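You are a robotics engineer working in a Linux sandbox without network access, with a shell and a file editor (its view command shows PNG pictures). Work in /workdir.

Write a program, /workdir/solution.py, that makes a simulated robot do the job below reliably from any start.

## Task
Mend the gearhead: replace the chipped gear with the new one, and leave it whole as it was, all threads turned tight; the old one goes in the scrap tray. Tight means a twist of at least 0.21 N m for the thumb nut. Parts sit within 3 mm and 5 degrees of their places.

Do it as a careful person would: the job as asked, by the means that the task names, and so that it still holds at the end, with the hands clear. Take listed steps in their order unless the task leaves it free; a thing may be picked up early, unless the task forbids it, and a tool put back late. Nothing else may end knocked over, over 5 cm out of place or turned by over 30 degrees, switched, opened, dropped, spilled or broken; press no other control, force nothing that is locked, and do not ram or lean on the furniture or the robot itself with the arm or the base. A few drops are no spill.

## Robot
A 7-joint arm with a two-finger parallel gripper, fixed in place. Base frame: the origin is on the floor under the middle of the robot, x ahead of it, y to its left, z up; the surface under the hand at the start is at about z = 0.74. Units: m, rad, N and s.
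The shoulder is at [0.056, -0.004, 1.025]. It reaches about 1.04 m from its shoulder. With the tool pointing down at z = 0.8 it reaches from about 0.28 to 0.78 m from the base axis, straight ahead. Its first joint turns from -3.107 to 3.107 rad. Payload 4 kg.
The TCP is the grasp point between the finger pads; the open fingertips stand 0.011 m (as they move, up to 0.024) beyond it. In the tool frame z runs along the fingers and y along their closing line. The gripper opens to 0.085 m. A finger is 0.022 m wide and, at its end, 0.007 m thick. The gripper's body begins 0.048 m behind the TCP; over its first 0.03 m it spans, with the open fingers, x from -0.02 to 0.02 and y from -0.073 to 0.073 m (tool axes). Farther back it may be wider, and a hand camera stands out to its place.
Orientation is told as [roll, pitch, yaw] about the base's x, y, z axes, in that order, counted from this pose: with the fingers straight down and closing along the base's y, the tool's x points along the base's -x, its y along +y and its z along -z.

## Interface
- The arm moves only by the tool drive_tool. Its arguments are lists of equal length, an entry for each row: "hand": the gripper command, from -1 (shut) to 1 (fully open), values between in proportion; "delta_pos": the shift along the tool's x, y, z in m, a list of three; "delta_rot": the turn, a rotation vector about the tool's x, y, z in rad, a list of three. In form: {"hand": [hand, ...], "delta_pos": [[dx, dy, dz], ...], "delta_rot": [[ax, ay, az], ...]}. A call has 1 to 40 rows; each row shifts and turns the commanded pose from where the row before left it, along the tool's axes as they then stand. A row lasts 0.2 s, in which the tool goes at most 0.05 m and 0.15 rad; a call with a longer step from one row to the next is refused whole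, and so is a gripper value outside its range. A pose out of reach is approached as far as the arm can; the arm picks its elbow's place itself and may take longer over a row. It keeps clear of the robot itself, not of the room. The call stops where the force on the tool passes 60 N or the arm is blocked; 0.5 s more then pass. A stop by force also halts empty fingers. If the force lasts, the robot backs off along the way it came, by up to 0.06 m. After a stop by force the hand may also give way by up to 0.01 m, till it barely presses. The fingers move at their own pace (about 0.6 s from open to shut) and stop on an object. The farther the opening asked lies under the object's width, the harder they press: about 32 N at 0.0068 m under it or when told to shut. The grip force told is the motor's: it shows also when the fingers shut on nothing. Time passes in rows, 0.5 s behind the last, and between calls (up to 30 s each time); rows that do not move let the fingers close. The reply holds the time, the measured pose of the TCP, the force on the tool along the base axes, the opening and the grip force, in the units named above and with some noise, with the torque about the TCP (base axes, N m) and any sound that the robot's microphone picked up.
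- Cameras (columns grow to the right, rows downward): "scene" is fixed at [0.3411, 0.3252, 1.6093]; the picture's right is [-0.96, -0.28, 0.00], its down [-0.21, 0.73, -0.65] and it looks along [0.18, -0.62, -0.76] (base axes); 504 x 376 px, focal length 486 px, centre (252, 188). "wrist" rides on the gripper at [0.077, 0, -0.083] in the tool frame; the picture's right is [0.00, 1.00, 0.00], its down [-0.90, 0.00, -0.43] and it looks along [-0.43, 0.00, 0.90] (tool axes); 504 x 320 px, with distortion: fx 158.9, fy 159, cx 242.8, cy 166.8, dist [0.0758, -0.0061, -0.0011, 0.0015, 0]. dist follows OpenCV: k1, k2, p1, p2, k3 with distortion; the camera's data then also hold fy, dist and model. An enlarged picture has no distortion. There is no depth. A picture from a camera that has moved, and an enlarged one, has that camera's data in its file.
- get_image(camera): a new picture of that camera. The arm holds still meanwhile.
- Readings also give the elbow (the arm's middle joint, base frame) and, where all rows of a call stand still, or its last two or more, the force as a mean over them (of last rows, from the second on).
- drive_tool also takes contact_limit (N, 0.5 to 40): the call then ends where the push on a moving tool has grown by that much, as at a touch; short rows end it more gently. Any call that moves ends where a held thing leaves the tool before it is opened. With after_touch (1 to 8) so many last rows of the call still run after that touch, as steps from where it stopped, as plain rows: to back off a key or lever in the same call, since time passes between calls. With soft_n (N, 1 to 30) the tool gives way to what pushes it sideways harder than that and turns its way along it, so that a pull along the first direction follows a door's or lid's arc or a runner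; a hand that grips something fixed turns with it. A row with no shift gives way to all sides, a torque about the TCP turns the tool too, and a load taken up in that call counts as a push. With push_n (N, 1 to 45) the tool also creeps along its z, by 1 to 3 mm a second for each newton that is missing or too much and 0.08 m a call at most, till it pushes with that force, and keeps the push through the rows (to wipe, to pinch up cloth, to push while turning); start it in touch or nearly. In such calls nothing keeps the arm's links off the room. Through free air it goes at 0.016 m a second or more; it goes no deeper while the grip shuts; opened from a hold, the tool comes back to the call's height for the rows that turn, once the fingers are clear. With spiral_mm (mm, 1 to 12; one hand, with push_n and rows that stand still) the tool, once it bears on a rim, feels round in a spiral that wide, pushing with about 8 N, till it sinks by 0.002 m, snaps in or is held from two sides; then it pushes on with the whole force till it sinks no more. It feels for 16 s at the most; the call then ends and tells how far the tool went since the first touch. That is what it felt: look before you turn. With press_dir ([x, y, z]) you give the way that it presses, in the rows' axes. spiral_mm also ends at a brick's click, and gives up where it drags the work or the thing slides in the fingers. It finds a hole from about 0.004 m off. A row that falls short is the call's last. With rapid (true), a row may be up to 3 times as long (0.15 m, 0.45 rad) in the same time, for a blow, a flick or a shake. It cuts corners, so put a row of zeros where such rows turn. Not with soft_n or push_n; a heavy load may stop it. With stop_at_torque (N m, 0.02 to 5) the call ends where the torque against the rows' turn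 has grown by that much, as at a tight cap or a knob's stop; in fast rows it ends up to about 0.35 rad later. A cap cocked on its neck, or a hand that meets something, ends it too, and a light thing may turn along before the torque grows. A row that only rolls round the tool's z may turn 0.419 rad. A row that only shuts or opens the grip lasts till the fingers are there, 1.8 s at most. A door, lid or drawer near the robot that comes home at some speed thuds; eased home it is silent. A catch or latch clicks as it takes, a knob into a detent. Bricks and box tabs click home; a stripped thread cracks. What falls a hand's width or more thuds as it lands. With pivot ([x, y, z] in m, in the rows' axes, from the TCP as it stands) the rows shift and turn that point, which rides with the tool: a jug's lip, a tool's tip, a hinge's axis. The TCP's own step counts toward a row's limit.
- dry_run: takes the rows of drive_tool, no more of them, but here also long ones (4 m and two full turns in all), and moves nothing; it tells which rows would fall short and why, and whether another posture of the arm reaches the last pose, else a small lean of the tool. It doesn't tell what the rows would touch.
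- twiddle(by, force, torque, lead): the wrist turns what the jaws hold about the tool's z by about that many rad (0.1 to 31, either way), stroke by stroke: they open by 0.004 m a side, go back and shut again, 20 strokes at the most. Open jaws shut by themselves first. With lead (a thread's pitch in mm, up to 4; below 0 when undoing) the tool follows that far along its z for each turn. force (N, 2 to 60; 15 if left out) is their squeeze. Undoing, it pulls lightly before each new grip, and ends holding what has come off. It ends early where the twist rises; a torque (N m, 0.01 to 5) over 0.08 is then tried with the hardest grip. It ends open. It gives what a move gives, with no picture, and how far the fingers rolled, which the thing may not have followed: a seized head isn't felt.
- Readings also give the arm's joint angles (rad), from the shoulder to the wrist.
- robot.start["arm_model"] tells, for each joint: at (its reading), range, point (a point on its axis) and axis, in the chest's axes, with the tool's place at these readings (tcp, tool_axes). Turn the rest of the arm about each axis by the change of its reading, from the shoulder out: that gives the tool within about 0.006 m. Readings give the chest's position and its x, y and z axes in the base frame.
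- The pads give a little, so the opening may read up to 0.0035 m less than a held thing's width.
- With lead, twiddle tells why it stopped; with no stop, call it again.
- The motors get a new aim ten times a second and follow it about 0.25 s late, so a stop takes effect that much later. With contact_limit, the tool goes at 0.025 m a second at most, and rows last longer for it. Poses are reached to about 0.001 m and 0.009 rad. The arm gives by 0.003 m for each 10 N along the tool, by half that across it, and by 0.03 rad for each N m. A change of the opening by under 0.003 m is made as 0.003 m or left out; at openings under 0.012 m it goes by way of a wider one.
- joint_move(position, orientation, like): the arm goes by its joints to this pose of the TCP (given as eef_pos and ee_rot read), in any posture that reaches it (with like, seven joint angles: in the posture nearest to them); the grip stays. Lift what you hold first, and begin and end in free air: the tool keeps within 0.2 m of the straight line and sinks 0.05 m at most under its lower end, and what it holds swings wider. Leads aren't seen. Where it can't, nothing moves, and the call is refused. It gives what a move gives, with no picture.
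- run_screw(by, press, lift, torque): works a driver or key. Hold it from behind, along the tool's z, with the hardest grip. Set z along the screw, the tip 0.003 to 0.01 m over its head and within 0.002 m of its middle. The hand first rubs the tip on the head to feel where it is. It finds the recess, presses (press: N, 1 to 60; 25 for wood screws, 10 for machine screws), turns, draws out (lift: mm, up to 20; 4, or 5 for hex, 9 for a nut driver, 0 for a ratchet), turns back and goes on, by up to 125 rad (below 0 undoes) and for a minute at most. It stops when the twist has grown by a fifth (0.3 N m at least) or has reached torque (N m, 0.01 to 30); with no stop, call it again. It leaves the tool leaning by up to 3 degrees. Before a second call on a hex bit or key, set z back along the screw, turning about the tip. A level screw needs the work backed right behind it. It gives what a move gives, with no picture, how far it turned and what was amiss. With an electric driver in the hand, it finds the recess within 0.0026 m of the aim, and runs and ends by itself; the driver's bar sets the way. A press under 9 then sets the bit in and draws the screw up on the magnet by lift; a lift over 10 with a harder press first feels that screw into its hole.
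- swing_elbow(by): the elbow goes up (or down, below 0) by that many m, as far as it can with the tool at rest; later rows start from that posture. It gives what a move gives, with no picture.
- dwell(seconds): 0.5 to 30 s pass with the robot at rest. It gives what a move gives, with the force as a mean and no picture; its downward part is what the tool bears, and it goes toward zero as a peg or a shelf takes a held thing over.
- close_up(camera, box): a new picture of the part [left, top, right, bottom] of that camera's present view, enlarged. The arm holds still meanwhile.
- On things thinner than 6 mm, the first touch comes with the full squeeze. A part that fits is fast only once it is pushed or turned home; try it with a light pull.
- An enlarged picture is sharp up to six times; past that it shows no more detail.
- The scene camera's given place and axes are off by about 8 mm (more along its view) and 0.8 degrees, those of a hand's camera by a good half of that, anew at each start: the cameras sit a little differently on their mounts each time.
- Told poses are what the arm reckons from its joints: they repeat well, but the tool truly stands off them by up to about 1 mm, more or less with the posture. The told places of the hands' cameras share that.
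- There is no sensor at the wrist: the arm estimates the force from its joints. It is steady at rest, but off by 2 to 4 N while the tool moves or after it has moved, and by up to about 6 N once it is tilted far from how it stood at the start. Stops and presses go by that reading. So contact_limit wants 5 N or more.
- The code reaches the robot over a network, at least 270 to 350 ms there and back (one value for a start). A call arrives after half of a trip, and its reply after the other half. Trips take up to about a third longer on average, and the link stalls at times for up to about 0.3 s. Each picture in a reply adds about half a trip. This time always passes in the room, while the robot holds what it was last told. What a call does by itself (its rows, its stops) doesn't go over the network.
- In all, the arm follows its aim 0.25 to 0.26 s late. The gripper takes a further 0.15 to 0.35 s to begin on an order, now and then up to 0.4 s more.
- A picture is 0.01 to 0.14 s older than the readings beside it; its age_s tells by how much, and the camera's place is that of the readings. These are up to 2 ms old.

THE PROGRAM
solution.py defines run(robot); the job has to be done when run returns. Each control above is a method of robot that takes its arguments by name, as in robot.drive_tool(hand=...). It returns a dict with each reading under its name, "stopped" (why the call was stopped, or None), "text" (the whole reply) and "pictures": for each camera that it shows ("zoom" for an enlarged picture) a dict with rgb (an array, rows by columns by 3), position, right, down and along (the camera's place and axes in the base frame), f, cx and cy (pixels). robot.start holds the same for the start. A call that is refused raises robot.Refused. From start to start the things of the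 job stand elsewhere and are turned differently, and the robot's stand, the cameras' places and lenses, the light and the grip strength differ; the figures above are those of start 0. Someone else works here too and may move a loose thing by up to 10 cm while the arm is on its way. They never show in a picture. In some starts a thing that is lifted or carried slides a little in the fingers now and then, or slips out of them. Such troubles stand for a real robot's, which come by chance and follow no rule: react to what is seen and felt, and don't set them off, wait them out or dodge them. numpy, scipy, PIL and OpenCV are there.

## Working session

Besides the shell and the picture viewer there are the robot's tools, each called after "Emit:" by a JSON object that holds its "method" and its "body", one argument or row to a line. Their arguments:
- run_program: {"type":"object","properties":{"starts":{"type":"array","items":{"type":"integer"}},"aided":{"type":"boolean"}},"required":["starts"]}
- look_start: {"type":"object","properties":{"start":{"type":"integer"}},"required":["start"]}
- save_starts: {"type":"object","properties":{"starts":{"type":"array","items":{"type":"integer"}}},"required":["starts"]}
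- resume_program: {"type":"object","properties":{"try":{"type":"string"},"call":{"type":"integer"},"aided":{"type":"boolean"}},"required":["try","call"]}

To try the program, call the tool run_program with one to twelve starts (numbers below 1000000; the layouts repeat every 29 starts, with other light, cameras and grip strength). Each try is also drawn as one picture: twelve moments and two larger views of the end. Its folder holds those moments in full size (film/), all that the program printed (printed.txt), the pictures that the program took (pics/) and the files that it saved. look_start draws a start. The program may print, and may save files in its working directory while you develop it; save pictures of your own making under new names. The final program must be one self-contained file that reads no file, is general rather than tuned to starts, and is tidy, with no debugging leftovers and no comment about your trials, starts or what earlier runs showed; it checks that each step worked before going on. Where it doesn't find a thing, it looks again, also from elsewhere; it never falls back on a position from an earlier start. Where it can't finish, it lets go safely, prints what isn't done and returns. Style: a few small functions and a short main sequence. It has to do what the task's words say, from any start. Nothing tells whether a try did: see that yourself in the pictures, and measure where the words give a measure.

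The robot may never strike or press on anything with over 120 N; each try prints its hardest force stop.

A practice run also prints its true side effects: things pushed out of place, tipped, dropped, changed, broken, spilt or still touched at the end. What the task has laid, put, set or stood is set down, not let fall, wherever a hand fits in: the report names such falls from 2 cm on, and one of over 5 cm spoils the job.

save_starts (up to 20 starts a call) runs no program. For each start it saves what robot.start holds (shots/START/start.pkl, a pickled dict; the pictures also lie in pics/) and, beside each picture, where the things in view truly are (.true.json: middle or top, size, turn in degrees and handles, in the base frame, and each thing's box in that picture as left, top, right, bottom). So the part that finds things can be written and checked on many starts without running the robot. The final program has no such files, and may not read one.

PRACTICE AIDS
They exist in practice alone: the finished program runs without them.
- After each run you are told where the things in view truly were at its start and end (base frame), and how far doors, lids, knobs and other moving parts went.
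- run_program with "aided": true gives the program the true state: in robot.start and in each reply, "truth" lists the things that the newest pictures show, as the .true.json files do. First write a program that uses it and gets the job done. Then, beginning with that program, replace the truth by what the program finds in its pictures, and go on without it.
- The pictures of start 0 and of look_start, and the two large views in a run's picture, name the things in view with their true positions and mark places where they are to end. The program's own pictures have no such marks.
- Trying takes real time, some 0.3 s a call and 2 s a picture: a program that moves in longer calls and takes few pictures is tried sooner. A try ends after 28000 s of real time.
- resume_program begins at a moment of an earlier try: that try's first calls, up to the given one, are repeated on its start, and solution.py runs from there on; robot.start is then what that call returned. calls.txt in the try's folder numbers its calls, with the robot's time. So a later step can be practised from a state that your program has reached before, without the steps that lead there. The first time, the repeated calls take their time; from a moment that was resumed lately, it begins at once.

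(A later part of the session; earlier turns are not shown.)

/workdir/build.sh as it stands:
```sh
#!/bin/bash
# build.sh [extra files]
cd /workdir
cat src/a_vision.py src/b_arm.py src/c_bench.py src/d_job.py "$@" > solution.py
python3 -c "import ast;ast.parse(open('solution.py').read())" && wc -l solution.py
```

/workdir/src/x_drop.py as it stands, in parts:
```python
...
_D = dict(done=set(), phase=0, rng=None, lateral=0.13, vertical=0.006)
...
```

```bash
cd /workdir && cat src/d_job.py src/z_dev.py
```

```text
# ---------------------------------------------------------------- handling

ATTEMPTS = 10
PITCH, THREAD, STROKE, TORQUE = 0.00125, 0.007, 4.2, 0.35


def reach_for(bench, grip):
    """Bring the open fingers to a grip. Tells whether they met something on the way."""
    bench.arm.opening, before = grip.opening, grip.tool @ shift(z=-0.02)
    bench.failed.append(grip.tool)
    bench.travel(before)
    return bench.arm.follow([before, grip.tool], 0.004, contact_limit=9)


def hold(bench, part, place):
    bench.held, bench.in_hand, bench.failed = part, inv(bench.arm.tool) @ place, []


def pick(bench, part):
    """Shut the fingers on a part, and see how it sits in them."""
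    if reach_for(bench, bench.grip_on(part)):
        raise Trouble("the fingers met something on the way to it")
    clasp(bench, part)
    place = bench.observe(part, part.place)
    if place is None:
        raise Trouble("it is not in the fingers as it should be")
    hold(bench, part, place)


def clasp(bench, part):
    if abs(bench.arm.grip(0) - part.width) > 0.005:
        raise Trouble("the fingers missed it")


def righted(in_hand):
    """A held part's pose when the tool leans as far as it can to bring it upright."""
    hung = DOWN @ in_hand
    axis = np.cross(hung[:3, 2], (0, 0, 1))
    angle = min(tilt(hung), 1.0 if hung[0, 2] < 0.3 else 0.5)
    result = pose(turn=axis / max(norm(axis), 1e-9) * angle) @ hung
    return spin(-heading(result)) @ result


def pinches(arm, part):
    """Grips on a part that lies askew; those cost least that let it be set down most nearly upright."""
    shape, body = part.shape, apply(part.place, part.shape.blocks[0])
    axis = part.place[:3, 0 if shape.long else 2]
    middle, yaw = body.mean(0), np.arctan2(axis[1], axis[0])
    if shape.long:
        middle -= 0.035 * axis
        body -= np.outer((body - middle) @ axis, axis)
        roll = wrap(np.arctan2(part.place[2, 1], part.place[2, 2]), PI / 2)
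        turns = [pose(turn=(0, 0, yaw)) @ pose(turn=(lean, 0, 0)) @ spin(end) @ DOWN
                 for lean in (0, roll, roll - np.copysign(PI / 2, roll)) for end in (0, PI) if abs(lean) < 0.9]
    else:
        turns = [hanging((0, 0, 0), yaw + side) @ pose(turn=(0, -lean, 0)) for lean in (0, 0.3, 0.55)
                 for side in np.arange(0, 2 * PI, PI / 12 if abs(axis[2]) > 0.95 else PI / 2)]
    for turn, (bite, cost) in product(turns, ((0.014, 0), (0.009, 0.5), (0.005, 1.5))):
        tool = arm.leaned(shift(*middle) @ turn, middle, 0.08)
        _, y, z = apply(inv(tool), body).T
        touch = max(z[side * y > (side * y).max() - 0.0015].min() for side in (1, -1))
        tool = tool @ shift(z=touch + bite - fingertip(np.ptp(y)))
        cost += 8 * tilt(righted(inv(tool) @ part.place))
        yield from (Grip(tool, min(np.ptp(y) + gap, WIDEST), cost + 0.01 / gap) for gap in (0.016, 0.008))


def pinch(bench, part):
    """Take a part that lies askew."""
    arm = bench.arm
    if reach_for(bench, bench.easiest(pinches(arm, part), part)):
        arm.lift(0.002)
    body = apply(inv(arm.tool) @ part.place, part.shape.blocks[0])
    if arm.grip(0) < 0.75 * np.ptp(body[:, 1]):
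        raise Trouble("it turned or slid away as the fingers shut")
    hold(bench, part, part.place)


def check_grip(bench):
    """See whether the held part has slid in the fingers, and note how it sits now."""
    part, tool = bench.held, bench.arm.tool
    expected = tool @ bench.in_hand
    view = bench.arm.look_at(part.shape, expected, 0.01)
    agreement, place = refine(view, part.shape, expected, LEVEL)
    if agreement < part.sure or apart(place, expected) > 0.0008:
        agreement, place = fit(view, part.shape, [expected], 0.012, 0.012)
    if agreement < part.sure:
        raise Trouble("it has shifted too far in the fingers")
    bench.in_hand = inv(tool) @ place


def carry(bench, targets):
    """Bring the held part over the easiest of these places. Gives the place that it chose."""
    arm = bench.arm
    tools = [arm.leaned(target @ inv(bench.in_hand), target[:3, 3], 0.05) for target in targets]
    opening = min(arm.reading["opening"] + 0.02, WIDEST)
    tool = bench.easiest(Grip(tool, opening, 10 * tilt(inv(target) @ tool @ bench.in_hand))
                         for tool, target in zip(tools, targets)).tool
    side = bench.local(arm.aim)[1] + bench.local(tool)[1] - 0.02
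    stops = [shift(*bench.frame[:2, :3] @ (bench.way_off(at, side) - bench.local(at))) @ at
             for at in (arm.aim, tool) if bench.on_gearhead(at) and apart(arm.aim, tool) > 0.03]
    bench.travel(*stops, tool)
    return tool @ bench.in_hand


def height_over(bench, target):
    """How high the held part's lowest point is over a target."""
    points = apply(bench.arm.tool @ bench.in_hand, bench.held.shape.points)
    return points[:, 2].min() - target[2, 3]


def lower(bench, target, slack=0.0025):
    """Lower the held part till it touches. Tells whether that is at the target's height."""
    bench.arm.lift(-height_over(bench, target) - 0.008, 0.002, contact_limit=7)
    return height_over(bench, target) < slack


def release(bench):
    part, bench.held = bench.held, None
    part.place = bench.arm.tool @ bench.in_hand
    bench.arm.grip(min(bench.arm.reading["opening"] + 0.02, WIDEST))


def turned(part, place):
    """A place, at each of the turns that are as good as one another for this part."""
    return [place @ spin(angle) for angle in np.arange(0, 2 * PI, part.shape.period or PI / 12)]


def put(bench, spots):
    """Set the held part down on the easiest of these spots, and draw the hand back. Tells if it did."""
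    rest = bench.held.shape.resting(righted(bench.in_hand))
    carry(bench, [spot @ rest for spot in spots])
    slack = 0.007 + 0.015 * np.sin(tilt(bench.arm.aim @ DOWN))
    if not (lower(bench, spots[0], slack) or lower(bench, spots[0], slack)):
        return False
    release(bench)
    bench.arm.follow([bench.arm.aim @ shift(z=-0.03)], 0.01)
    return True


def set_down(bench):
    """Set the held part on a free piece of the table."""
    part, tried = bench.held, []
    for spot in bench.free_spots(part):
        if len(tried) < 3 and all(apart(spot, other) > 0.08 for other in tried):
            tried.append(spot)
            if put(bench, turned(part, spot) + [spot @ spin(PI)]):
                return
    raise Trouble("there is no room for it on the table")


def work_in(bench, attempt):
    """Press a part that is held up, twisting it to and fro or feeling round for its pins."""
    arm, shape = bench.arm, bench.held.shape
    twist = shape.period / 2 if shape.period < 1 else 0.0015 / shape.radius
    if attempt % 2:
        arm.drive([arm.aim] * 2, push_n=9, spiral_mm=3)
    else:
        arm.drive([arm.aim @ spin(twist * np.sin(k * PI / 8)) for k in range(17)], push_n=9)


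def insert(bench, seat):
    """Put the held part over its pins and down into its seat."""
    seat = carry(bench, turned(bench.held, seat))
    for attempt in range(4):
        if attempt % 2 == 0:
            bench.travel(seat @ inv(bench.in_hand))
            check_grip(bench)
            bench.travel(seat @ inv(bench.in_hand))
            if lower(bench, seat):
                return release(bench)
        work_in(bench, attempt)
        if lower(bench, seat):
            return release(bench)
    raise Trouble("it does not go into its seat")


def take_nut(bench, nut, height, joint):
    """Grip a nut on its stud, with the wrist wound back to this angle for a stroke."""
    arm = bench.arm
    tool = nut.seat @ hanging((0, 0, height + nut.tips + fingertip(nut.width)), 0)
    tool = arm.wound(tool, joint, joint)
    if apart(arm.aim, tool) < 0.004 and arm.aim[2, 3] < tool[2, 3] + 0.015:
        arm.grip(nut.width + 0.012)
        arm.roll(arm.reading["joint angles"][6] - joint)
        arm.follow([tool])
    else:
        arm.opening = nut.opening
        bench.travel(tool)
        if arm.follow([tool], 0.005, contact_limit=9):
            raise Trouble("the fingers met something on the way to it")
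    clasp(bench, nut)


def comes_off(arm):
    """Pull lightly at what the fingers hold."""
    start = arm.tool
    if arm.lift(0.009, 0.0015, contact_limit=7) or arm.tool[2, 3] < start[2, 3] + 0.005:
        arm.follow([start])
        return False
    return True


def unscrew(bench, nut):
    """Undo a nut stroke by stroke, and keep hold of it when it comes off."""
    arm, height = bench.arm, nut.place[2, 3] - nut.seat[2, 3]
    for _ in range(14):
        take_nut(bench, nut, height, -STROKE / 2)
        arm.roll(-STROKE)
        height = min(height + PITCH * STROKE / (2 * PI), THREAD)
        nut.place = nut.seat @ shift(z=height)
        in_hand = inv(arm.tool) @ nut.place
        if height > THREAD - 0.0015 and comes_off(arm):
            return hold(bench, nut, arm.tool @ in_hand)
    raise Trouble("it does not come off")


def screw_down(bench, nut):
    """Run a nut down its stud, and tighten it till it stands the torque without turning."""
    arm, height = bench.arm, min(nut.place[2, 3] - nut.seat[2, 3], THREAD)
    caught = False
    for _ in range(12):
        take_nut(bench, nut, height, STROKE / 2)
        if caught and height < 0.0018:
            break
        arm.lift(-0.0015)
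        arm.roll(STROKE, stop_at_torque=TORQUE)
        if caught or not comes_off(arm):
            caught, height = True, height - PITCH * STROKE / (2 * PI)
        else:
            arm.lift(-0.012, 0.0015, contact_limit=7)
    for _ in range(6):
        arm.reading = arm.robot.twiddle(by=20, force=30, lead=PITCH * 1000, torque=TORQUE)
        arm.aim, nut.place = arm.tool, nut.seat
        if "rose to the torque" in (arm.reading["stopped"] or "") and arm.reading["fingers rolled"] < 0.1:
            return arm.grip(nut.opening)
    raise Trouble("it does not come tight")


def holding(bench):
    return bench.held and not bench.arm.slipped and bench.arm.reading["opening"] > 0.004


def let_go(bench):
    """Empty the hand safely, whatever it was doing."""
    arm = bench.arm
    if holding(bench):
        with suppress(Trouble):
            set_down(bench)
    if holding(bench):
        with suppress(Trouble):
            lower(bench, bench.frame)
            release(bench)
    opening = arm.reading["opening"]
    if bench.held:
        part, bench.held = bench.held, None
        fallen = at_height(arm.tool @ bench.in_hand, bench.table)
        part.place, opening = part.seat if apart(fallen, part.seat) < 0.015 else fallen, part.width
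    arm.grip(min(opening + 0.012, WIDEST))
    arm.slipped = False
    with suppress(Trouble):
        bench.survey()


# ---------------------------------------------------------------- the job

def persist(bench, part, done, act):
    """Find a part and act on it, again and again till it is seen to be as it should."""
    for _ in range(ATTEMPTS):
        try:
            bench.locate(part)
            if done():
                return
            if part.fell:
                pinch(bench, part)
                set_down(bench)
            else:
                act()
        except (Trouble, bench.arm.robot.Refused) as trouble:
            print(f"The {part.name}: {trouble}.")
            part.fell = True
            let_go(bench)
    raise Trouble(f"the {part.name} would not go where it should")


def note_seat(bench, part):
    """Take the place of a part, as it sits in the gearhead, for its seat."""
    if not bench.inspect(part, part.seat) or not part.seated():
        part.place = part.seat
    part.seat = part.place


def take(bench, part):
    if part.shape is NUT and part.seated(THREAD + 0.004):
        unscrew(bench, part)
    else:
        pick(bench, part)


def set_aside(bench, part):
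    def done():
        return tilt(part.place) < 0.01 and part.place[2, 3] < bench.table + 0.001

    def act():
        take(bench, part)
        set_down(bench)

    note_seat(bench, part)
    persist(bench, part, done, act)


def scrap(bench, gear, tray):
    def done():
        bench.locate(tray)
        return (np.abs((inv(tray.place) @ gear.place)[:3, 3]) < (0.05, 0.035, 0.025)).all()

    def act():
        bench.locate(gear)
        pick(bench, gear)
        if not put(bench, turned(gear, tray.place @ shift(z=TRAY_FLOOR))):
            raise Trouble("it does not reach the floor of the tray")

    note_seat(bench, gear)
    persist(bench, gear, done, act)


def fit_part(bench, part):
    def act():
        pick(bench, part)
        insert(bench, part.seat)

    persist(bench, part, part.seated, act)


def fit_nut(bench, nut):
    tightened = []

    def act():
        tightened.clear()
        if not nut.seated(THREAD + 0.004):
            pick(bench, nut)
            insert(bench, nut.seat @ shift(z=THREAD))
        screw_down(bench, nut)
        tightened.append(nut)

    persist(bench, nut, lambda: tightened and nut.seated(), act)


def mend(arm, to_do):
    """Do the job, striking each step off the list when it is done."""
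    nuts = [Thing(f"{side} thumb nut", NUT, 0.72, 0.03, 0.003) for side in ("left", "right")]
    plate = Thing("guide plate", PLATE, 0.66, 0.042, 0.0015)
    cover = Thing("gear cover", COVER, 0.58, 0.062, 0.008)
    spacer = Thing("spacer bush", SPACER, 0.75, 0.018, 0.002)
    old = Thing("chipped gear", OLD_GEAR, 0.6, 0.021, 0.0135)
    new = Thing("new gear", NEW_GEAR, 0.66, 0.021, 0.0135)
    tray = Thing("scrap tray", TRAY, 0.55)
    bench = Bench(arm, [*nuts, plate, cover, spacer, old, new, tray])
    for part, x, z in ((nuts[0], -STUD_X, NUT_Z), (nuts[1], STUD_X, NUT_Z), (plate, 0, PLATE_Z),
                       (cover, 0, COVER_Z), (spacer, SHAFT_X, SPACER_Z), (old, SHAFT_X, GEAR_Z)):
        part.place = part.seat = bench.frame @ shift(x, 0, z)
    bench.survey()
    bench.locate(tray)
    bench.locate(new)
    for part in (*nuts, plate, cover, spacer):
        set_aside(bench, part)
    to_do.pop(0)
    scrap(bench, old, tray)
    to_do.pop(0)
    new.seat = old.seat
    for part in (new, spacer, cover, plate):
        fit_part(bench, part)
    to_do.pop(0)
    for nut in reversed(nuts):
        fit_nut(bench, nut)
    to_do.pop(0)


def run(robot):
    arm = Arm(robot)
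    to_do = ["take the gearhead apart", "put the chipped gear in the scrap tray",
             "build the gearhead up with the new gear", "tighten the thumb nuts"]
    try:
        mend(arm, to_do)
        print("The gearhead is mended.")
    except (Trouble, Lost, robot.Refused) as trouble:
        print(f"Stopped: {trouble}. Not done: {'; '.join(to_do)}.")
    with suppress(Trouble, robot.Refused):
        arm.lift(max(TABLE_Z + 0.2 - arm.aim[2, 3], 0))


# ---------------------------------------------------------------- dev logging
import pickle, time, traceback, sys
_LOG = open("log.txt", "w", buffering=1)
_S = dict(n=0, truth=[], pic=None, reading=None, t=0, bench=None, npic=0)
np.set_printoptions(precision=4, suppress=True, linewidth=200)


def L(*a):
    print(*a, file=_LOG)


def P(place):
    if place is None:
        return "None"
    return "[%.4f %.4f %.4f] yaw %.1f tilt %.1f" % (*place[:3, 3], np.degrees(heading(place)), np.degrees(tilt(place)))


class Proxy:
    def __init__(self, robot):
        self._r, self.start, self.Refused = robot, robot.start, robot.Refused
        _S["reading"] = robot.start

    def __getattr__(self, name):
        def call(**k):
            try:
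                r = getattr(self._r, name)(**k)
            except self._r.Refused as e:
                L("  REFUSED", name, e)
                raise
            _S["n"] += 1
            if name == "dry_run" and "fall short" in r["text"]:
                L("  #%d" % _S["n"], "dry", r["text"][:120])
            if "eef_pos" in r:
                _S["reading"] = r
                opts = {a: b for a, b in k.items() if a not in ("hand", "delta_pos", "delta_rot")}
                extra = [l for l in r["text"].split("\n") if not l.startswith(("t:", "eef_pos", "ee_rot", "contact_force", "moment", "opening", "grip_force", "joint angles", "elbow", "chest", "joints allow", "mean force", "stopped"))]
                L("  #%d" % _S["n"], name[:5], len(k.get("hand", [])), "t", r["t"], r["eef_pos"], r["ee_rot"], "F", r["contact_force"], "o", r["opening"], "g", r["grip_force"], "j7", r["joint angles"][-1], opts or "", (r["stopped"] or "")[:120], extra or "")
            if r.get("pictures"):
                _S["truth"], _S["npic"] = r.get("truth") or [], _S["n"]
                _S["pic"] = pic = list(r["pictures"].values())[0]
                b = _S["bench"]
                pickle.dump(dict(pic=pic, last={a: v for a, v in _S["reading"].items() if a != "pictures"}, truth=_S["truth"],
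                                 mount=_S["arm"].mount, told=_S["arm"].told_mount, frame=b and b.frame), open("p%04d.pkl" % _S["n"], "wb"))
                L("  #%d" % _S["n"], name, k.get("box"))
            return r
        return call


def overlay(view, shape, place, txt):
    im = _S["pic"]["rgb"].copy()
    t = Trace(view, shape, place, 0.0008)
    for p, o in zip(view.pixels(apply(place, t.points)), t.agrees(place)):
        cv2.circle(im, tuple((np.clip(p, -999, 999) * 16).astype(int).tolist()), 16, (0, 255, 0) if o else (255, 0, 255), -1, 16, 4)
    cv2.putText(im, "%d %s" % (_S["npic"], txt), (3, 16), 0, 0.55, (0, 0, 255), 2)
    cv2.imwrite("o%04d.png" % _S["npic"], im[..., ::-1])


_NAMES = {id(NUT): "thumb nut", id(SPACER): "spacer bush", id(NEW_GEAR): "new gear", id(OLD_GEAR): "chipped gear", id(PLATE): "guide plate", id(COVER): "gear cover", id(TRAY): "scrap tray", id(GEARHEAD): "gear cover"}


def truth_of(shape, place):
    ts = [t for t in _S["truth"] if t["name"] == _NAMES[id(shape)]]
    if not ts:
        return ""
    t = min(ts, key=lambda t: norm(np.array(t.get("centre", t.get("top")))[:2] - place[:2, 3]))
    c = np.array(t.get("centre", t.get("top")))
    return "| truth %s foot %s yaw %s tilt %s err %s" % (c[:2], t.get("foot_top_z", [0])[0], t["yaw"], t.get("tilt"), ((place[:2, 3] - c[:2]) * 1000).round(1))


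_fit = fit


def fit(view, shape, guesses, span, depth, give=FREE):
    t = time.process_time()
    q, place = _fit(view, shape, guesses, span, depth, give)
    L("   FIT", _NAMES[id(shape)], "%.2f" % q, P(place), truth_of(shape, place), "cpu %.1f" % (time.process_time() - t))
    if _S.get("best", (0, 0))[0] != _S["npic"] or q > _S["best"][1]:
        _S["best"] = _S["npic"], q
        overlay(view, shape, place, "%s %.2f" % (_NAMES[id(shape)], q))
    return q, place


_fit_tumbled = fit_tumbled


def fit_tumbled(view, shape, guess, span, possible):
    t = time.process_time()
    q, place = _fit_tumbled(view, shape, guess, span, possible)
    L("   FIT", _NAMES[id(shape)], "%.2f" % q, P(place), truth_of(shape, place), "tumbled cpu %.1f" % (time.process_time() - t))
    _S["best"] = _S["npic"], q
    overlay(view, shape, place, "%s T %.2f %.0f" % (_NAMES[id(shape)], q, np.degrees(tilt(place))))
    return q, place


def traced(owner, name, show=None):
    f = owner[name] if isinstance(owner, dict) else getattr(owner, name)

    def g(*a, **k):
        L(">", name, *[x.name for x in a if isinstance(x, Thing)], "t", _S["reading"]["t"], "call", _S["n"])
        try:
            r = f(*a, **k)
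        except Trouble as e:
            L("<", name, "TROUBLE", e)
            raise
        if show:
            L("<", name, show(r, *a))
        return r
    if isinstance(owner, dict):
        owner[name] = g
    else:
        setattr(owner, name, g)


def _held(r, bench, *a):
    place = bench.arm.tool @ bench.in_hand
    return "in hand " + P(DOWN @ bench.in_hand) + " at " + P(place) + " " + truth_of(bench.held.shape, place)


for _n in "take_nut set_down insert unscrew screw_down let_go set_aside scrap fit_part fit_nut work_in release note_seat".split():
    if _n in globals():
        traced(globals(), _n)
traced(globals(), "pick", _held)
traced(globals(), "check_grip", _held)
traced(globals(), "carry", lambda r, *a: P(r))
traced(globals(), "pinch", _held)
traced(globals(), "put", lambda r, *a: r)
traced(globals(), "lower", lambda r, b, t, *a: "%s over %.4f" % (r, height_over(b, t)))
traced(globals(), "comes_off", lambda r, *a: r)
traced(globals(), "find_gearhead", lambda r, *a: P(r) + truth_of(GEARHEAD, r))
traced(globals(), "calibrate", lambda r, *a: "%.2f %s %s mount %s %s" % (r[0], P(r[1]), truth_of(GEARHEAD, r[1]), (inv(a[2]) @ r[2])[:3, 3] * 1000, turn_of(inv(a[2]) @ r[2]) * 1000))
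traced(globals(), "measure_gearhead", lambda r, *a: P(r))
traced(Bench, "observe", lambda r, b, t, *a: P(r) + (truth_of(t.shape, r) if r is not None else ""))
traced(Bench, "locate")
traced(Bench, "easiest", lambda r, b, *a: "%s lean %.2f open %.3f cost %.1f" % (r.tool[:3, 3], tilt(r.tool @ DOWN), r.opening, r.cost))
traced(Bench, "guesses", lambda r, *a: [P(p) for p in r])


def _surveyed(r, b):
    im = np.dstack([b.bare * 120, b.clear * 120, np.clip((b.relief(0) - b.table) * 2500, 0, 255)]).astype(np.uint8)
    cv2.imwrite("s%04d.png" % _S["n"], im[::-1])
    for t in _S["truth"]:
        if "centre" in t and t["name"] not in ("leaflet", "dressing wheel", "drive pinion"):
            L("   TRUTH", t["name"], b.local(shift(*t["centre"])), "yaw", t["yaw"], "tilt", t.get("tilt"), t.get("foot_top_z"))
    L("   hand at", b.local(b.arm.tool))
    return b.bare.sum()


traced(Bench, "survey", _surveyed)
_init, _ainit = Bench.__init__, Arm.__init__


def _binit(self, *a):
    _init(self, *a)
    _S["bench"] = self


def _arminit(self, *a):
    _S["arm"] = self
    _ainit(self, *a)


Bench.__init__, Arm.__init__ = _binit, _arminit
_run = run


_let_go = let_go


def let_go(bench):
    if bench.held:
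        L("LETGO", bench.held.name, "slipped", bench.arm.slipped, "local", bench.local(bench.arm.tool @ bench.in_hand))
    _let_go(bench)


def run(robot):
    try:
        _run(Proxy(robot))
    except Exception:
        L(traceback.format_exc())
        print(traceback.format_exc()[-1200:])
    print("t", _S["reading"]["t"], "calls", _S["n"], "cpu %.0f" % time.process_time())
```

```bash
cd /workdir && ./build.sh src/z_dev.py && cp -r src tmp/src_v4 && python3 -c "print([(s,s%29) for s in range(203,218)])"
```

```text
1518 solution.py
[(203, 0), (204, 1), (205, 2), (206, 3), (207, 4), (208, 5), (209, 6), (210, 7), (211, 8), (212, 9), (213, 10), (214, 11), (215, 12), (216, 13), (217, 14)]
```

Emit:
{"method": "run_program", "body": {
  "starts": [203,204,205,206,207,209,210,212,213,214,216,217],
  "aided": true
}}

```text
start 203: the program ran to its end; ended at 1186 s after 525 calls; force stops 0; side effects: none; picture: runs/018_start203/film.png
truly, at the start (base frame, m): new gear middle [0.409, -0.471, 0.751], turned 71.0 degrees; gear cover middle [0.53, -0.18, 0.798], turned -90.0 degrees; guide plate middle [0.53, -0.18, 0.806], turned -90.0 degrees; thumb nut middle [0.53, -0.104, 0.819], turned -90.0 degrees; thumb nut middle [0.53, -0.256, 0.819], turned -90.0 degrees; scrap tray top [0.661, -0.479, 0.744], turned -66.0 degrees
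truly, at the end (base frame, m): dressing wheel middle [0.53, -0.215, 0.778], turned -80.0 degrees; gear cover middle [0.531, -0.181, 0.798], turned -90.0 degrees; guide plate middle [0.53, -0.181, 0.806], turned -90.0 degrees; thumb nut middle [0.53, -0.104, 0.819], turned 4.0 degrees; thumb nut middle [0.53, -0.256, 0.819], turned 65.0 degrees; chipped gear middle [0.663, -0.479, 0.755], turned -43.0 degrees; leaflet middle [0.79, -0.102, 0.873], turned -105.0 degrees; scrap tray middle [0.661, -0.479, 0.757], turned -66.0 degrees
The right thumb nut: it slipped out of the fingers.
The spacer bush: it slipped out of the fingers.
The gearhead is mended.
t 1185.8 calls 525 cpu 123

start 204: the program ran to its end; ended at 1089 s after 476 calls; force stops 0; side effects: none; picture: runs/018_start204/film.png
truly, at the start (base frame, m): dressing wheel middle [0.258, -0.562, 0.778], turned -125.0 degrees; new gear middle [0.051, -0.537, 0.751], turned 35.0 degrees; gear cover middle [0.283, -0.537, 0.798], turned -135.0 degrees; guide plate middle [0.283, -0.537, 0.806], turned -135.0 degrees; thumb nut middle [0.337, -0.484, 0.819], turned -135.0 degrees; thumb nut middle [0.229, -0.591, 0.819], turned -135.0 degrees; scrap tray top [0.018, -0.758, 0.744], turned -109.0 degrees; scrap tray middle [0.018, -0.758, 0.757], turned -109.0 degrees
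truly, at the end (base frame, m): dressing wheel middle [0.258, -0.562, 0.778], turned -125.0 degrees; gear cover middle [0.283, -0.538, 0.798], turned -135.0 degrees; guide plate middle [0.283, -0.538, 0.806], turned -135.0 degrees; thumb nut middle [0.337, -0.484, 0.819], turned -22.0 degrees; thumb nut middle [0.229, -0.591, 0.819], turned -133.0 degrees; chipped gear middle [0.017, -0.757, 0.755], turned -86.0 degrees; scrap tray top [0.018, -0.758, 0.744], turned -109.0 degrees; leaflet middle [0.426, -0.778, 0.873], turned -131.0 degrees
The gearhead is mended.
t 1089.2 calls 476 cpu 58

start 205: the program ran to its end; ended at 1132 s after 485 calls; force stops 0; side effects: none; picture: runs/018_start205/film.png
truly, at the start (base frame, m): dressing wheel middle [0.48, -0.115, 0.778], turned -80.0 degrees; new gear middle [0.488, -0.278, 0.751], turned -16.0 degrees; gear cover middle [0.48, -0.08, 0.798], turned -90.0 degrees; guide plate middle [0.48, -0.08, 0.806], turned -90.0 degrees; thumb nut middle [0.48, -0.004, 0.819], turned -90.0 degrees; thumb nut middle [0.48, -0.156, 0.819], turned -90.0 degrees; scrap tray top [0.331, -0.138, 0.744], turned -143.0 degrees
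truly, at the end (base frame, m): dressing wheel middle [0.48, -0.115, 0.778], turned -80.0 degrees; gear cover middle [0.48, -0.08, 0.798], turned -90.0 degrees; guide plate middle [0.48, -0.08, 0.806], turned -90.0 degrees; thumb nut middle [0.48, -0.004, 0.819], turned -129.0 degrees; thumb nut middle [0.48, -0.156, 0.819], turned 3.0 degrees; chipped gear middle [0.33, -0.14, 0.755], turned -98.0 degrees; scrap tray top [0.331, -0.138, 0.744], turned -143.0 degrees; scrap tray middle [0.331, -0.138, 0.757], turned -143.0 degrees; leaflet middle [0.765, -0.191, 0.873], turned -81.0 degrees
The gearhead is mended.
t 1131.4 calls 485 cpu 56

start 206: the program ran to its end; ended at 1125 s after 477 calls; force stops 0; side effects: none; picture: runs/018_start206/film.png
truly, at the start (base frame, m): new gear middle [0.21, -0.471, 0.751], turned 118.0 degrees; gear cover middle [0.354, -0.537, 0.798], turned -135.0 degrees; guide plate middle [0.354, -0.537, 0.806], turned -135.0 degrees; thumb nut middle [0.407, -0.484, 0.819], turned -135.0 degrees; thumb nut middle [0.3, -0.591, 0.819], turned -135.0 degrees; scrap tray top [0.099, -0.677, 0.744], turned -93.0 degrees
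truly, at the end (base frame, m): dressing wheel middle [0.329, -0.562, 0.778], turned -125.0 degrees; gear cover middle [0.354, -0.538, 0.798], turned -135.0 degrees; guide plate middle [0.353, -0.538, 0.806], turned -135.0 degrees; thumb nut middle [0.407, -0.484, 0.819], turned -41.0 degrees; thumb nut middle [0.3, -0.591, 0.819], turned -145.0 degrees; chipped gear middle [0.097, -0.677, 0.755], turned -138.0 degrees; scrap tray top [0.099, -0.677, 0.744], turned -93.0 degrees; leaflet middle [0.557, -0.686, 0.873], turned -148.0 degrees; scrap tray middle [0.099, -0.677, 0.757], turned -93.0 degrees
The gearhead is mended.
t 1124.8 calls 477 cpu 63

start 207: the program ran to its end; ended at 1092 s after 481 calls; force stops 0; side effects: none; picture: runs/018_start207/film.png
truly, at the start (base frame, m): dressing wheel middle [0.293, -0.456, 0.778], turned -125.0 degrees; new gear middle [0.203, -0.376, 0.751], turned -140.0 degrees; gear cover middle [0.318, -0.431, 0.798], turned -135.0 degrees; guide plate middle [0.318, -0.431, 0.806], turned -135.0 degrees; thumb nut middle [0.372, -0.378, 0.819], turned -135.0 degrees; thumb nut middle [0.264, -0.485, 0.819], turned -135.0 degrees; scrap tray top [0.143, -0.636, 0.744], turned 170.0 degrees; leaflet middle [0.501, -0.611, 0.873], turned -126.0 degrees
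truly, at the end (base frame, m): dressing wheel middle [0.293, -0.456, 0.778], turned -125.0 degrees; gear cover middle [0.318, -0.432, 0.798], turned -135.0 degrees; guide plate middle [0.318, -0.432, 0.806], turned -135.0 degrees; thumb nut middle [0.372, -0.378, 0.819], turned -165.0 degrees; thumb nut middle [0.264, -0.485, 0.819], turned -36.0 degrees; chipped gear middle [0.141, -0.636, 0.755], turned -145.0 degrees; scrap tray top [0.143, -0.636, 0.744], turned 170.0 degrees; leaflet middle [0.501, -0.611, 0.873], turned -126.0 degrees; scrap tray middle [0.143, -0.636, 0.757], turned 170.0 degrees
The gearhead is mended.
t 1092.0 calls 481 cpu 60

start 209: the program ran to its end; ended at 1177 s after 487 calls; force stops 0; side effects: none; picture: runs/018_start209/film.png
truly, at the start (base frame, m): dressing wheel middle [0.53, -0.215, 0.778], turned -80.0 degrees; new gear middle [0.408, -0.45, 0.751], turned 179.0 degrees; gear cover middle [0.53, -0.18, 0.798], turned -90.0 degrees; guide plate middle [0.53, -0.18, 0.806], turned -90.0 degrees; thumb nut middle [0.53, -0.104, 0.819], turned -90.0 degrees; thumb nut middle [0.53, -0.256, 0.819], turned -90.0 degrees; scrap tray top [0.574, -0.391, 0.744], turned 87.0 degrees; leaflet middle [0.775, -0.084, 0.873], turned -95.0 degrees
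truly, at the end (base frame, m): dressing wheel middle [0.53, -0.215, 0.778], turned -80.0 degrees; gear cover middle [0.53, -0.18, 0.798], turned -90.0 degrees; guide plate middle [0.53, -0.181, 0.806], turned -90.0 degrees; thumb nut middle [0.53, -0.104, 0.819], turned -131.0 degrees; thumb nut middle [0.53, -0.256, 0.819], turned 18.0 degrees; chipped gear middle [0.573, -0.391, 0.755], turned -93.0 degrees; scrap tray top [0.574, -0.391, 0.744], turned 87.0 degrees; leaflet middle [0.775, -0.084, 0.873], turned -95.0 degrees; scrap tray middle [0.574, -0.391, 0.757], turned 87.0 degrees
The gearhead is mended.
t 1177.1 calls 487 cpu 62

start 210: the program ran to its end; ended at 1092 s after 485 calls; force stops 0; side effects: none; picture: runs/018_start210/film.png
truly, at the start (base frame, m): dressing wheel middle [0.293, -0.527, 0.778], turned -125.0 degrees; new gear middle [0.192, -0.396, 0.751], turned 143.0 degrees; gear cover middle [0.318, -0.502, 0.798], turned -135.0 degrees; guide plate middle [0.318, -0.502, 0.806], turned -135.0 degrees; thumb nut middle [0.372, -0.448, 0.819], turned -135.0 degrees; thumb nut middle [0.264, -0.556, 0.819], turned -135.0 degrees; scrap tray top [0.131, -0.666, 0.744], turned 21.0 degrees; leaflet middle [0.475, -0.679, 0.873], turned -146.0 degrees; scrap tray middle [0.131, -0.666, 0.757], turned 21.0 degrees
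truly, at the end (base frame, m): dressing wheel middle [0.293, -0.527, 0.778], turned -125.0 degrees; gear cover middle [0.318, -0.503, 0.798], turned -135.0 degrees; guide plate middle [0.317, -0.502, 0.806], turned -135.0 degrees; thumb nut middle [0.372, -0.448, 0.819], turned -43.0 degrees; thumb nut middle [0.264, -0.556, 0.819], turned -24.0 degrees; chipped gear middle [0.129, -0.665, 0.755], turned -137.0 degrees; scrap tray top [0.131, -0.666, 0.744], turned 21.0 degrees; leaflet middle [0.475, -0.679, 0.873], turned -146.0 degrees; scrap tray middle [0.131, -0.666, 0.757], turned 21.0 degrees
The gearhead is mended.
t 1091.9 calls 485 cpu 68

start 212: the program ran to its end; ended at 1137 s after 489 calls; force stops 0; side effects: none; picture: runs/018_start212/film.png
truly, at the start (base frame, m): dressing wheel middle [0.329, -0.562, 0.778], turned -125.0 degrees; new gear middle [0.07, -0.611, 0.751], turned 124.0 degrees; gear cover middle [0.354, -0.537, 0.798], turned -135.0 degrees; guide plate middle [0.354, -0.537, 0.806], turned -135.0 degrees; thumb nut middle [0.407, -0.484, 0.819], turned -135.0 degrees; thumb nut middle [0.3, -0.591, 0.819], turned -135.0 degrees; scrap tray top [0.102, -0.802, 0.744], turned -131.0 degrees
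truly, at the end (base frame, m): dressing wheel middle [0.329, -0.562, 0.778], turned -125.0 degrees; gear cover middle [0.354, -0.538, 0.798], turned -135.0 degrees; guide plate middle [0.353, -0.538, 0.806], turned -135.0 degrees; thumb nut middle [0.407, -0.484, 0.819], turned 113.0 degrees; thumb nut middle [0.3, -0.591, 0.819], turned -132.0 degrees; chipped gear middle [0.101, -0.799, 0.755], turned -86.0 degrees; scrap tray top [0.102, -0.802, 0.744], turned -131.0 degrees; leaflet middle [0.598, -0.62, 0.873], turned -121.0 degrees
The left thumb nut: it slipped out of the fingers.
The gearhead is mended.
t 1137.2 calls 489 cpu 67

start 213: the program ran to its end; ended at 1245 s after 496 calls; force stops 0; side effects: none; picture: runs/018_start213/film.png
truly, at the start (base frame, m): new gear middle [0.322, -0.315, 0.751], turned 177.0 degrees; gear cover middle [0.48, -0.13, 0.798], turned -90.0 degrees; guide plate middle [0.48, -0.13, 0.806], turned -90.0 degrees; thumb nut middle [0.48, -0.054, 0.819], turned -90.0 degrees; thumb nut middle [0.48, -0.206, 0.819], turned -90.0 degrees; scrap tray top [0.374, -0.447, 0.744], turned -83.0 degrees; scrap tray middle [0.374, -0.447, 0.757], turned -83.0 degrees
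truly, at the end (base frame, m): dressing wheel middle [0.48, -0.165, 0.778], turned -80.0 degrees; gear cover middle [0.48, -0.131, 0.798], turned -90.0 degrees; guide plate middle [0.48, -0.131, 0.806], turned -90.0 degrees; thumb nut middle [0.48, -0.054, 0.819], turned 52.0 degrees; thumb nut middle [0.48, -0.206, 0.819], turned 19.0 degrees; chipped gear middle [0.372, -0.447, 0.755], turned -83.0 degrees; scrap tray top [0.374, -0.447, 0.744], turned -83.0 degrees; leaflet middle [0.698, -0.048, 0.873], turned -70.0 degrees; scrap tray middle [0.374, -0.447, 0.757], turned -83.0 degrees
The left thumb nut: it slipped out of the fingers.
The gear cover: it slipped out of the fingers.
The gearhead is mended.
t 1245.0 calls 496 cpu 241

start 214: the program ran to its end; ended at 1358 s after 554 calls; force stops 0; side effects: none; picture: runs/018_start214/film.png
truly, at the start (base frame, m): new gear middle [0.236, -0.668, 0.751], turned 137.0 degrees; gear cover middle [0.354, -0.537, 0.798], turned -135.0 degrees; guide plate middle [0.354, -0.537, 0.806], turned -135.0 degrees; thumb nut middle [0.407, -0.484, 0.819], turned -135.0 degrees; thumb nut middle [0.3, -0.591, 0.819], turned -135.0 degrees; scrap tray top [0.174, -0.795, 0.744], turned -143.0 degrees
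truly, at the end (base frame, m): dressing wheel middle [0.329, -0.562, 0.778], turned -125.0 degrees; gear cover middle [0.353, -0.538, 0.798], turned -135.0 degrees; guide plate middle [0.353, -0.537, 0.806], turned -135.0 degrees; thumb nut middle [0.407, -0.484, 0.819], turned 2.0 degrees; thumb nut middle [0.3, -0.591, 0.819], turned -140.0 degrees; chipped gear middle [0.172, -0.791, 0.755], turned 17.0 degrees; scrap tray top [0.174, -0.795, 0.744], turned -143.0 degrees; leaflet middle [0.574, -0.64, 0.873], turned -119.0 degrees; scrap tray middle [0.174, -0.795, 0.757], turned -143.0 degrees
The chipped gear: it slipped out of the fingers.
The left thumb nut: it slipped out of the fingers.
The gearhead is mended.
t 1357.8 calls 554 cpu 170

start 216: the program ran to its end; ended at 1326 s after 543 calls; force stops 0; side effects: none; picture: runs/018_start216/film.png
truly, at the start (base frame, m): dressing wheel middle [0.329, -0.491, 0.778], turned -125.0 degrees; new gear middle [0.016, -0.635, 0.751], turned 1.0 degrees; gear cover middle [0.354, -0.467, 0.798], turned -135.0 degrees; guide plate middle [0.354, -0.467, 0.806], turned -135.0 degrees; thumb nut middle [0.407, -0.413, 0.819], turned -135.0 degrees; thumb nut middle [0.3, -0.52, 0.819], turned -135.0 degrees; scrap tray top [0.178, -0.612, 0.744], turned 49.0 degrees
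truly, at the end (base frame, m): dressing wheel middle [0.329, -0.491, 0.778], turned -125.0 degrees; gear cover middle [0.353, -0.467, 0.798], turned -135.0 degrees; guide plate middle [0.353, -0.468, 0.806], turned -135.0 degrees; thumb nut middle [0.407, -0.413, 0.819], turned -38.0 degrees; thumb nut middle [0.3, -0.52, 0.819], turned -154.0 degrees; chipped gear middle [0.177, -0.612, 0.755], turned -132.0 degrees; scrap tray top [0.178, -0.612, 0.744], turned 49.0 degrees; leaflet middle [0.499, -0.622, 0.873], turned -136.0 degrees; scrap tray middle [0.178, -0.612, 0.757], turned 49.0 degrees
The gear cover: it slipped out of the fingers.
The new gear: it slipped out of the fingers.
The gear cover: it slipped out of the fingers.
The gearhead is mended.
t 1326.0 calls 543 cpu 251

start 217: the program ran to its end; ended at 1077 s after 493 calls; force stops 0; side effects: none; picture: runs/018_start217/film.png
truly, at the start (base frame, m): new gear middle [0.134, -0.606, 0.751], turned 70.0 degrees; gear cover middle [0.283, -0.467, 0.798], turned -135.0 degrees; guide plate middle [0.283, -0.467, 0.806], turned -135.0 degrees; thumb nut middle [0.337, -0.413, 0.819], turned -135.0 degrees; thumb nut middle [0.229, -0.52, 0.819], turned -135.0 degrees; scrap tray top [0.043, -0.731, 0.744], turned -168.0 degrees
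truly, at the end (base frame, m): dressing wheel middle [0.258, -0.491, 0.778], turned -125.0 degrees; gear cover middle [0.283, -0.466, 0.798], turned -135.0 degrees; guide plate middle [0.283, -0.468, 0.806], turned -135.0 degrees; thumb nut middle [0.337, -0.413, 0.819], turned -29.0 degrees; thumb nut middle [0.229, -0.52, 0.819], turned -157.0 degrees; chipped gear middle [0.043, -0.731, 0.755], turned -100.0 degrees; scrap tray top [0.043, -0.731, 0.744], turned -168.0 degrees; leaflet middle [0.438, -0.705, 0.873], turned -123.0 degrees
The gearhead is mended.
t 1076.7 calls 493 cpu 64
```

View /workdir/runs/018_start216/film.png

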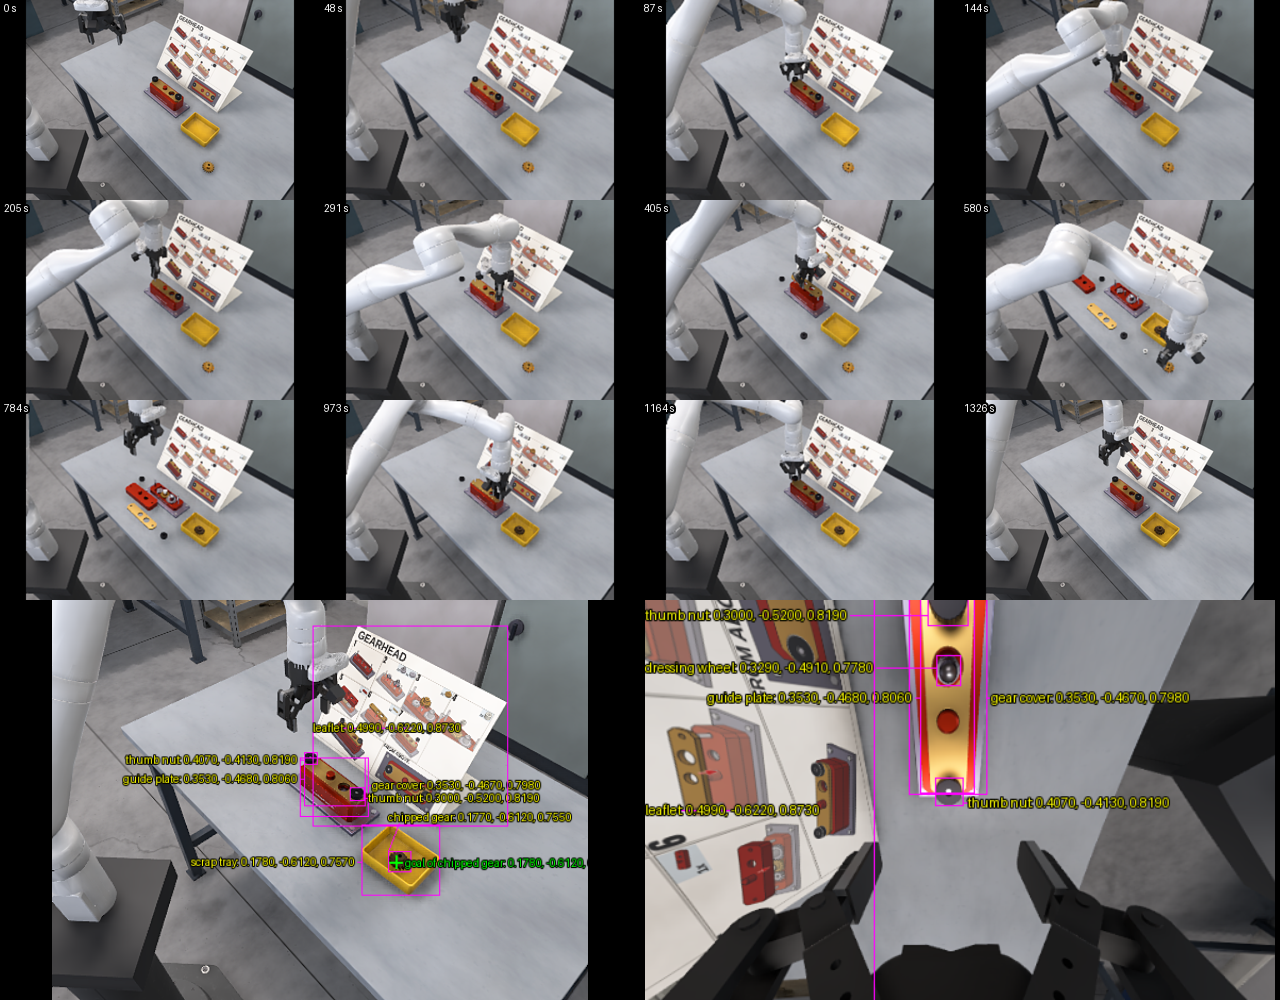

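```bash
cd /workdir; ls runs/018_start216 | grep -v '^[pos][0-9]' ; for s in 203 212 213 214 216; do echo == $s; grep -n -E "LETGO|TROUBLE|REFUSED|^> (work_in|pinch)" runs/018_start$s/log.txt; done; echo; grep -c -E "^> work_in" runs/018_*/log.txt
```

```text
calls.txt
film
film.png
log.txt
pics
printed.txt
solution.py
== 203
343:< carry TROUBLE it slipped out of the fingers
344:< put TROUBLE it slipped out of the fingers
345:< set_down TROUBLE it slipped out of the fingers
346:LETGO right thumb nut slipped True local [0.1567 0.0006 0.052 ]
660:> work_in t 581.1 call 289
665:> work_in t 586.9 call 291
711:< carry TROUBLE it slipped out of the fingers
712:< insert TROUBLE it slipped out of the fingers
713:LETGO spacer bush slipped True local [ 0.0322 -0.0912  0.0318]
848:> work_in t 744.0 call 359
== 212
213:< carry TROUBLE it slipped out of the fingers
214:< put TROUBLE it slipped out of the fingers
215:< set_down TROUBLE it slipped out of the fingers
216:LETGO left thumb nut slipped True local [-0.1572  0.0017  0.0417]
== 213
190:< carry TROUBLE it slipped out of the fingers
191:< put TROUBLE it slipped out of the fingers
192:< set_down TROUBLE it slipped out of the fingers
193:LETGO left thumb nut slipped True local [-0.1595  0.0015  0.0248]
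706:< carry TROUBLE it slipped out of the fingers
707:< insert TROUBLE it slipped out of the fingers
708:LETGO gear cover slipped True local [-0.1758 -0.0896  0.0263]
781:> work_in t 772.2 call 335
== 214
615:< carry TROUBLE it slipped out of the fingers
616:< put TROUBLE it slipped out of the fingers
617:LETGO chipped gear slipped True local [-0.0083  0.0638  0.0564]
1101:< carry TROUBLE it slipped out of the fingers
1102:< insert TROUBLE it slipped out of the fingers
1103:LETGO left thumb nut slipped True local [-0.179  -0.0002  0.0224]
== 216
424:< carry TROUBLE it slipped out of the fingers
425:< put TROUBLE it slipped out of the fingers
426:< set_down TROUBLE it slipped out of the fingers
427:LETGO gear cover slipped True local [-0.0002  0.0011  0.0728]
648:< carry TROUBLE it slipped out of the fingers
649:< insert TROUBLE it slipped out of the fingers
650:LETGO new gear slipped True local [ 0.3575 -0.1183  0.0263]
819:< carry TROUBLE it slipped out of the fingers
820:< insert TROUBLE it slipped out of the fingers
821:LETGO gear cover slipped True local [-0.0319 -0.0855  0.0299]

runs/018_start203/log.txt:3
runs/018_start204/log.txt:1
runs/018_start205/log.txt:0
runs/018_start206/log.txt:0
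runs/018_start207/log.txt:2
runs/018_start209/log.txt:2
runs/018_start210/log.txt:1
runs/018_start212/log.txt:0
runs/018_start213/log.txt:1
runs/018_start214/log.txt:0
runs/018_start216/log.txt:0
runs/018_start217/log.txt:2
```

```bash
cd /workdir && cat src/x_drop.py src/x_nuts.py drops.py; awk 'length>110' src/[a-d]_*.py | wc -l;  awk 'length>120' src/[a-d]_*.py | wc -l; python3 -m pyflakes --version; python3 -m pylint --version; python3 -m flake8 --version
```

```text
# ---------------------------------------------------------------- dev: dropped parts
_drive = Arm.drive
_D = dict(done=set(), phase=0, rng=None, lateral=0.13, vertical=0.006)


def _dropping(self, poses, **options):
    b = _S["bench"]
    if b and b.held and "push_n" not in options and (b.held.name, _D["phase"]) not in _D["done"] and self.opening == 0:
        _D["rng"] = rng = _D["rng"] or np.random.default_rng(int(abs(b.frame[0, 3]) * 1e7) + SEED)
        for k, (a, p) in enumerate(zip([self.aim] + poses, poses)):
            x, y, z = b.local(p @ b.in_hand)
            if abs(x) < 0.13 and abs(y) < 0.08 and p[2, 3] > 0 and (p @ b.in_hand)[2, 3] > b.held.seat[2, 3] + 0.008 and k < 36:
                if rng.random() < (_D["lateral"] if apart(a, p) > 0.004 else _D["vertical"]):
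                    _D["done"].add((b.held.name, _D["phase"]))
                    batch = poses[:k + 2]
                    steps = [inv(a) @ c for a, c in zip([self.aim] + batch, batch)]
                    wide = min(self.reading["opening"] + 0.008, WIDEST)
                    L("DROP", b.held.name, "at", np.array([x, y, z]), "call", _S["n"])
                    self.reading = self.robot.drive_tool(
                        hand=[-1 if n < max(k - 1, 0) else wide / WIDEST * 2 - 1 for n in range(len(steps))],
                        delta_pos=[s[:3, 3].tolist() for s in steps], delta_rot=[turn_of(s).round(7).tolist() for s in steps])
                    self.aim, self.opening, self.slipped = self.tool, wide, True
                    raise Trouble("DROPPED")
    return _drive(self, poses, **options)


Arm.drive = _dropping
_fit_part = fit_part


def fit_part(bench, part):
    _D["phase"] = 1
    _fit_part(bench, part)


def fit_nut(bench, nut):
    def act():
        pick(bench, nut)
        insert(bench, nut.seat @ shift(z=THREAD))

    persist(bench, nut, lambda: nut.seated(THREAD + 0.004), act)


_guesses = Bench.guesses


def _few_guesses(self, thing, area):
    _D["looks"] = _D.get("looks", 0) + 1
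    if _D["looks"] > (5 if thing.fell else 12):
        raise Lost("dev: gave up on " + thing.name)
    return _guesses(self, thing, area)


_locate = Bench.locate


def _counted(self, thing):
    _D["looks"] = 0
    return _locate(self, thing)


Bench.guesses, Bench.locate = _few_guesses, _counted
SEED = 1


def set_aside(bench, part):
    if part.shape is not NUT:
        raise Lost("dev: done")
    note_seat(bench, part)
    take(bench, part)
    try:
        set_down(bench)
    except Trouble:
        let_go(bench)
    part.place = None


_D["lateral"], _D["vertical"] = 0.25, 0.0
import sys,glob,re
for run in sorted(glob.glob(sys.argv[1])):
    L=open(run+'/log.txt').read().split('\n')
    print('==',run)
    for i,l in enumerate(L):
        if l.startswith('DROP') or (l.startswith('LETGO') and 'True' in l and not any(x.startswith('DROP') for x in L[max(i-8,0):i])):
            name=re.search(r'(thumb nut|guide plate|gear cover|spacer bush|chipped gear|new gear)',l)[1]
            print(i+1,l[:110])
            for j in range(i,min(i+40,len(L))):
                if L[j].startswith('   TRUTH '+name): print('      ',L[j].strip())
                if L[j].startswith('< survey'): break
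10
0
python3.13: No module named pyflakes
python3.13: No module named pylint
python3.13: No module named flake8
```

```bash
cd /workdir && cat > src/x_big.py <<'EOF'


_D["done"] |= {(n, p) for n in ("left thumb nut", "right thumb nut") for p in (0, 1)}
_D["lateral"], _D["vertical"] = 0.07, 0.003
SEED = 5


def fit_nut(bench, nut):
    pass
EOF
./build.sh src/z_dev.py src/x_drop.py src/x_big.py; python3 -c "print([(s,s%29) for s in range(232,247)])"
```

```text
1592 solution.py
[(232, 0), (233, 1), (234, 2), (235, 3), (236, 4), (237, 5), (238, 6), (239, 7), (240, 8), (241, 9), (242, 10), (243, 11), (244, 12), (245, 13), (246, 14)]
```

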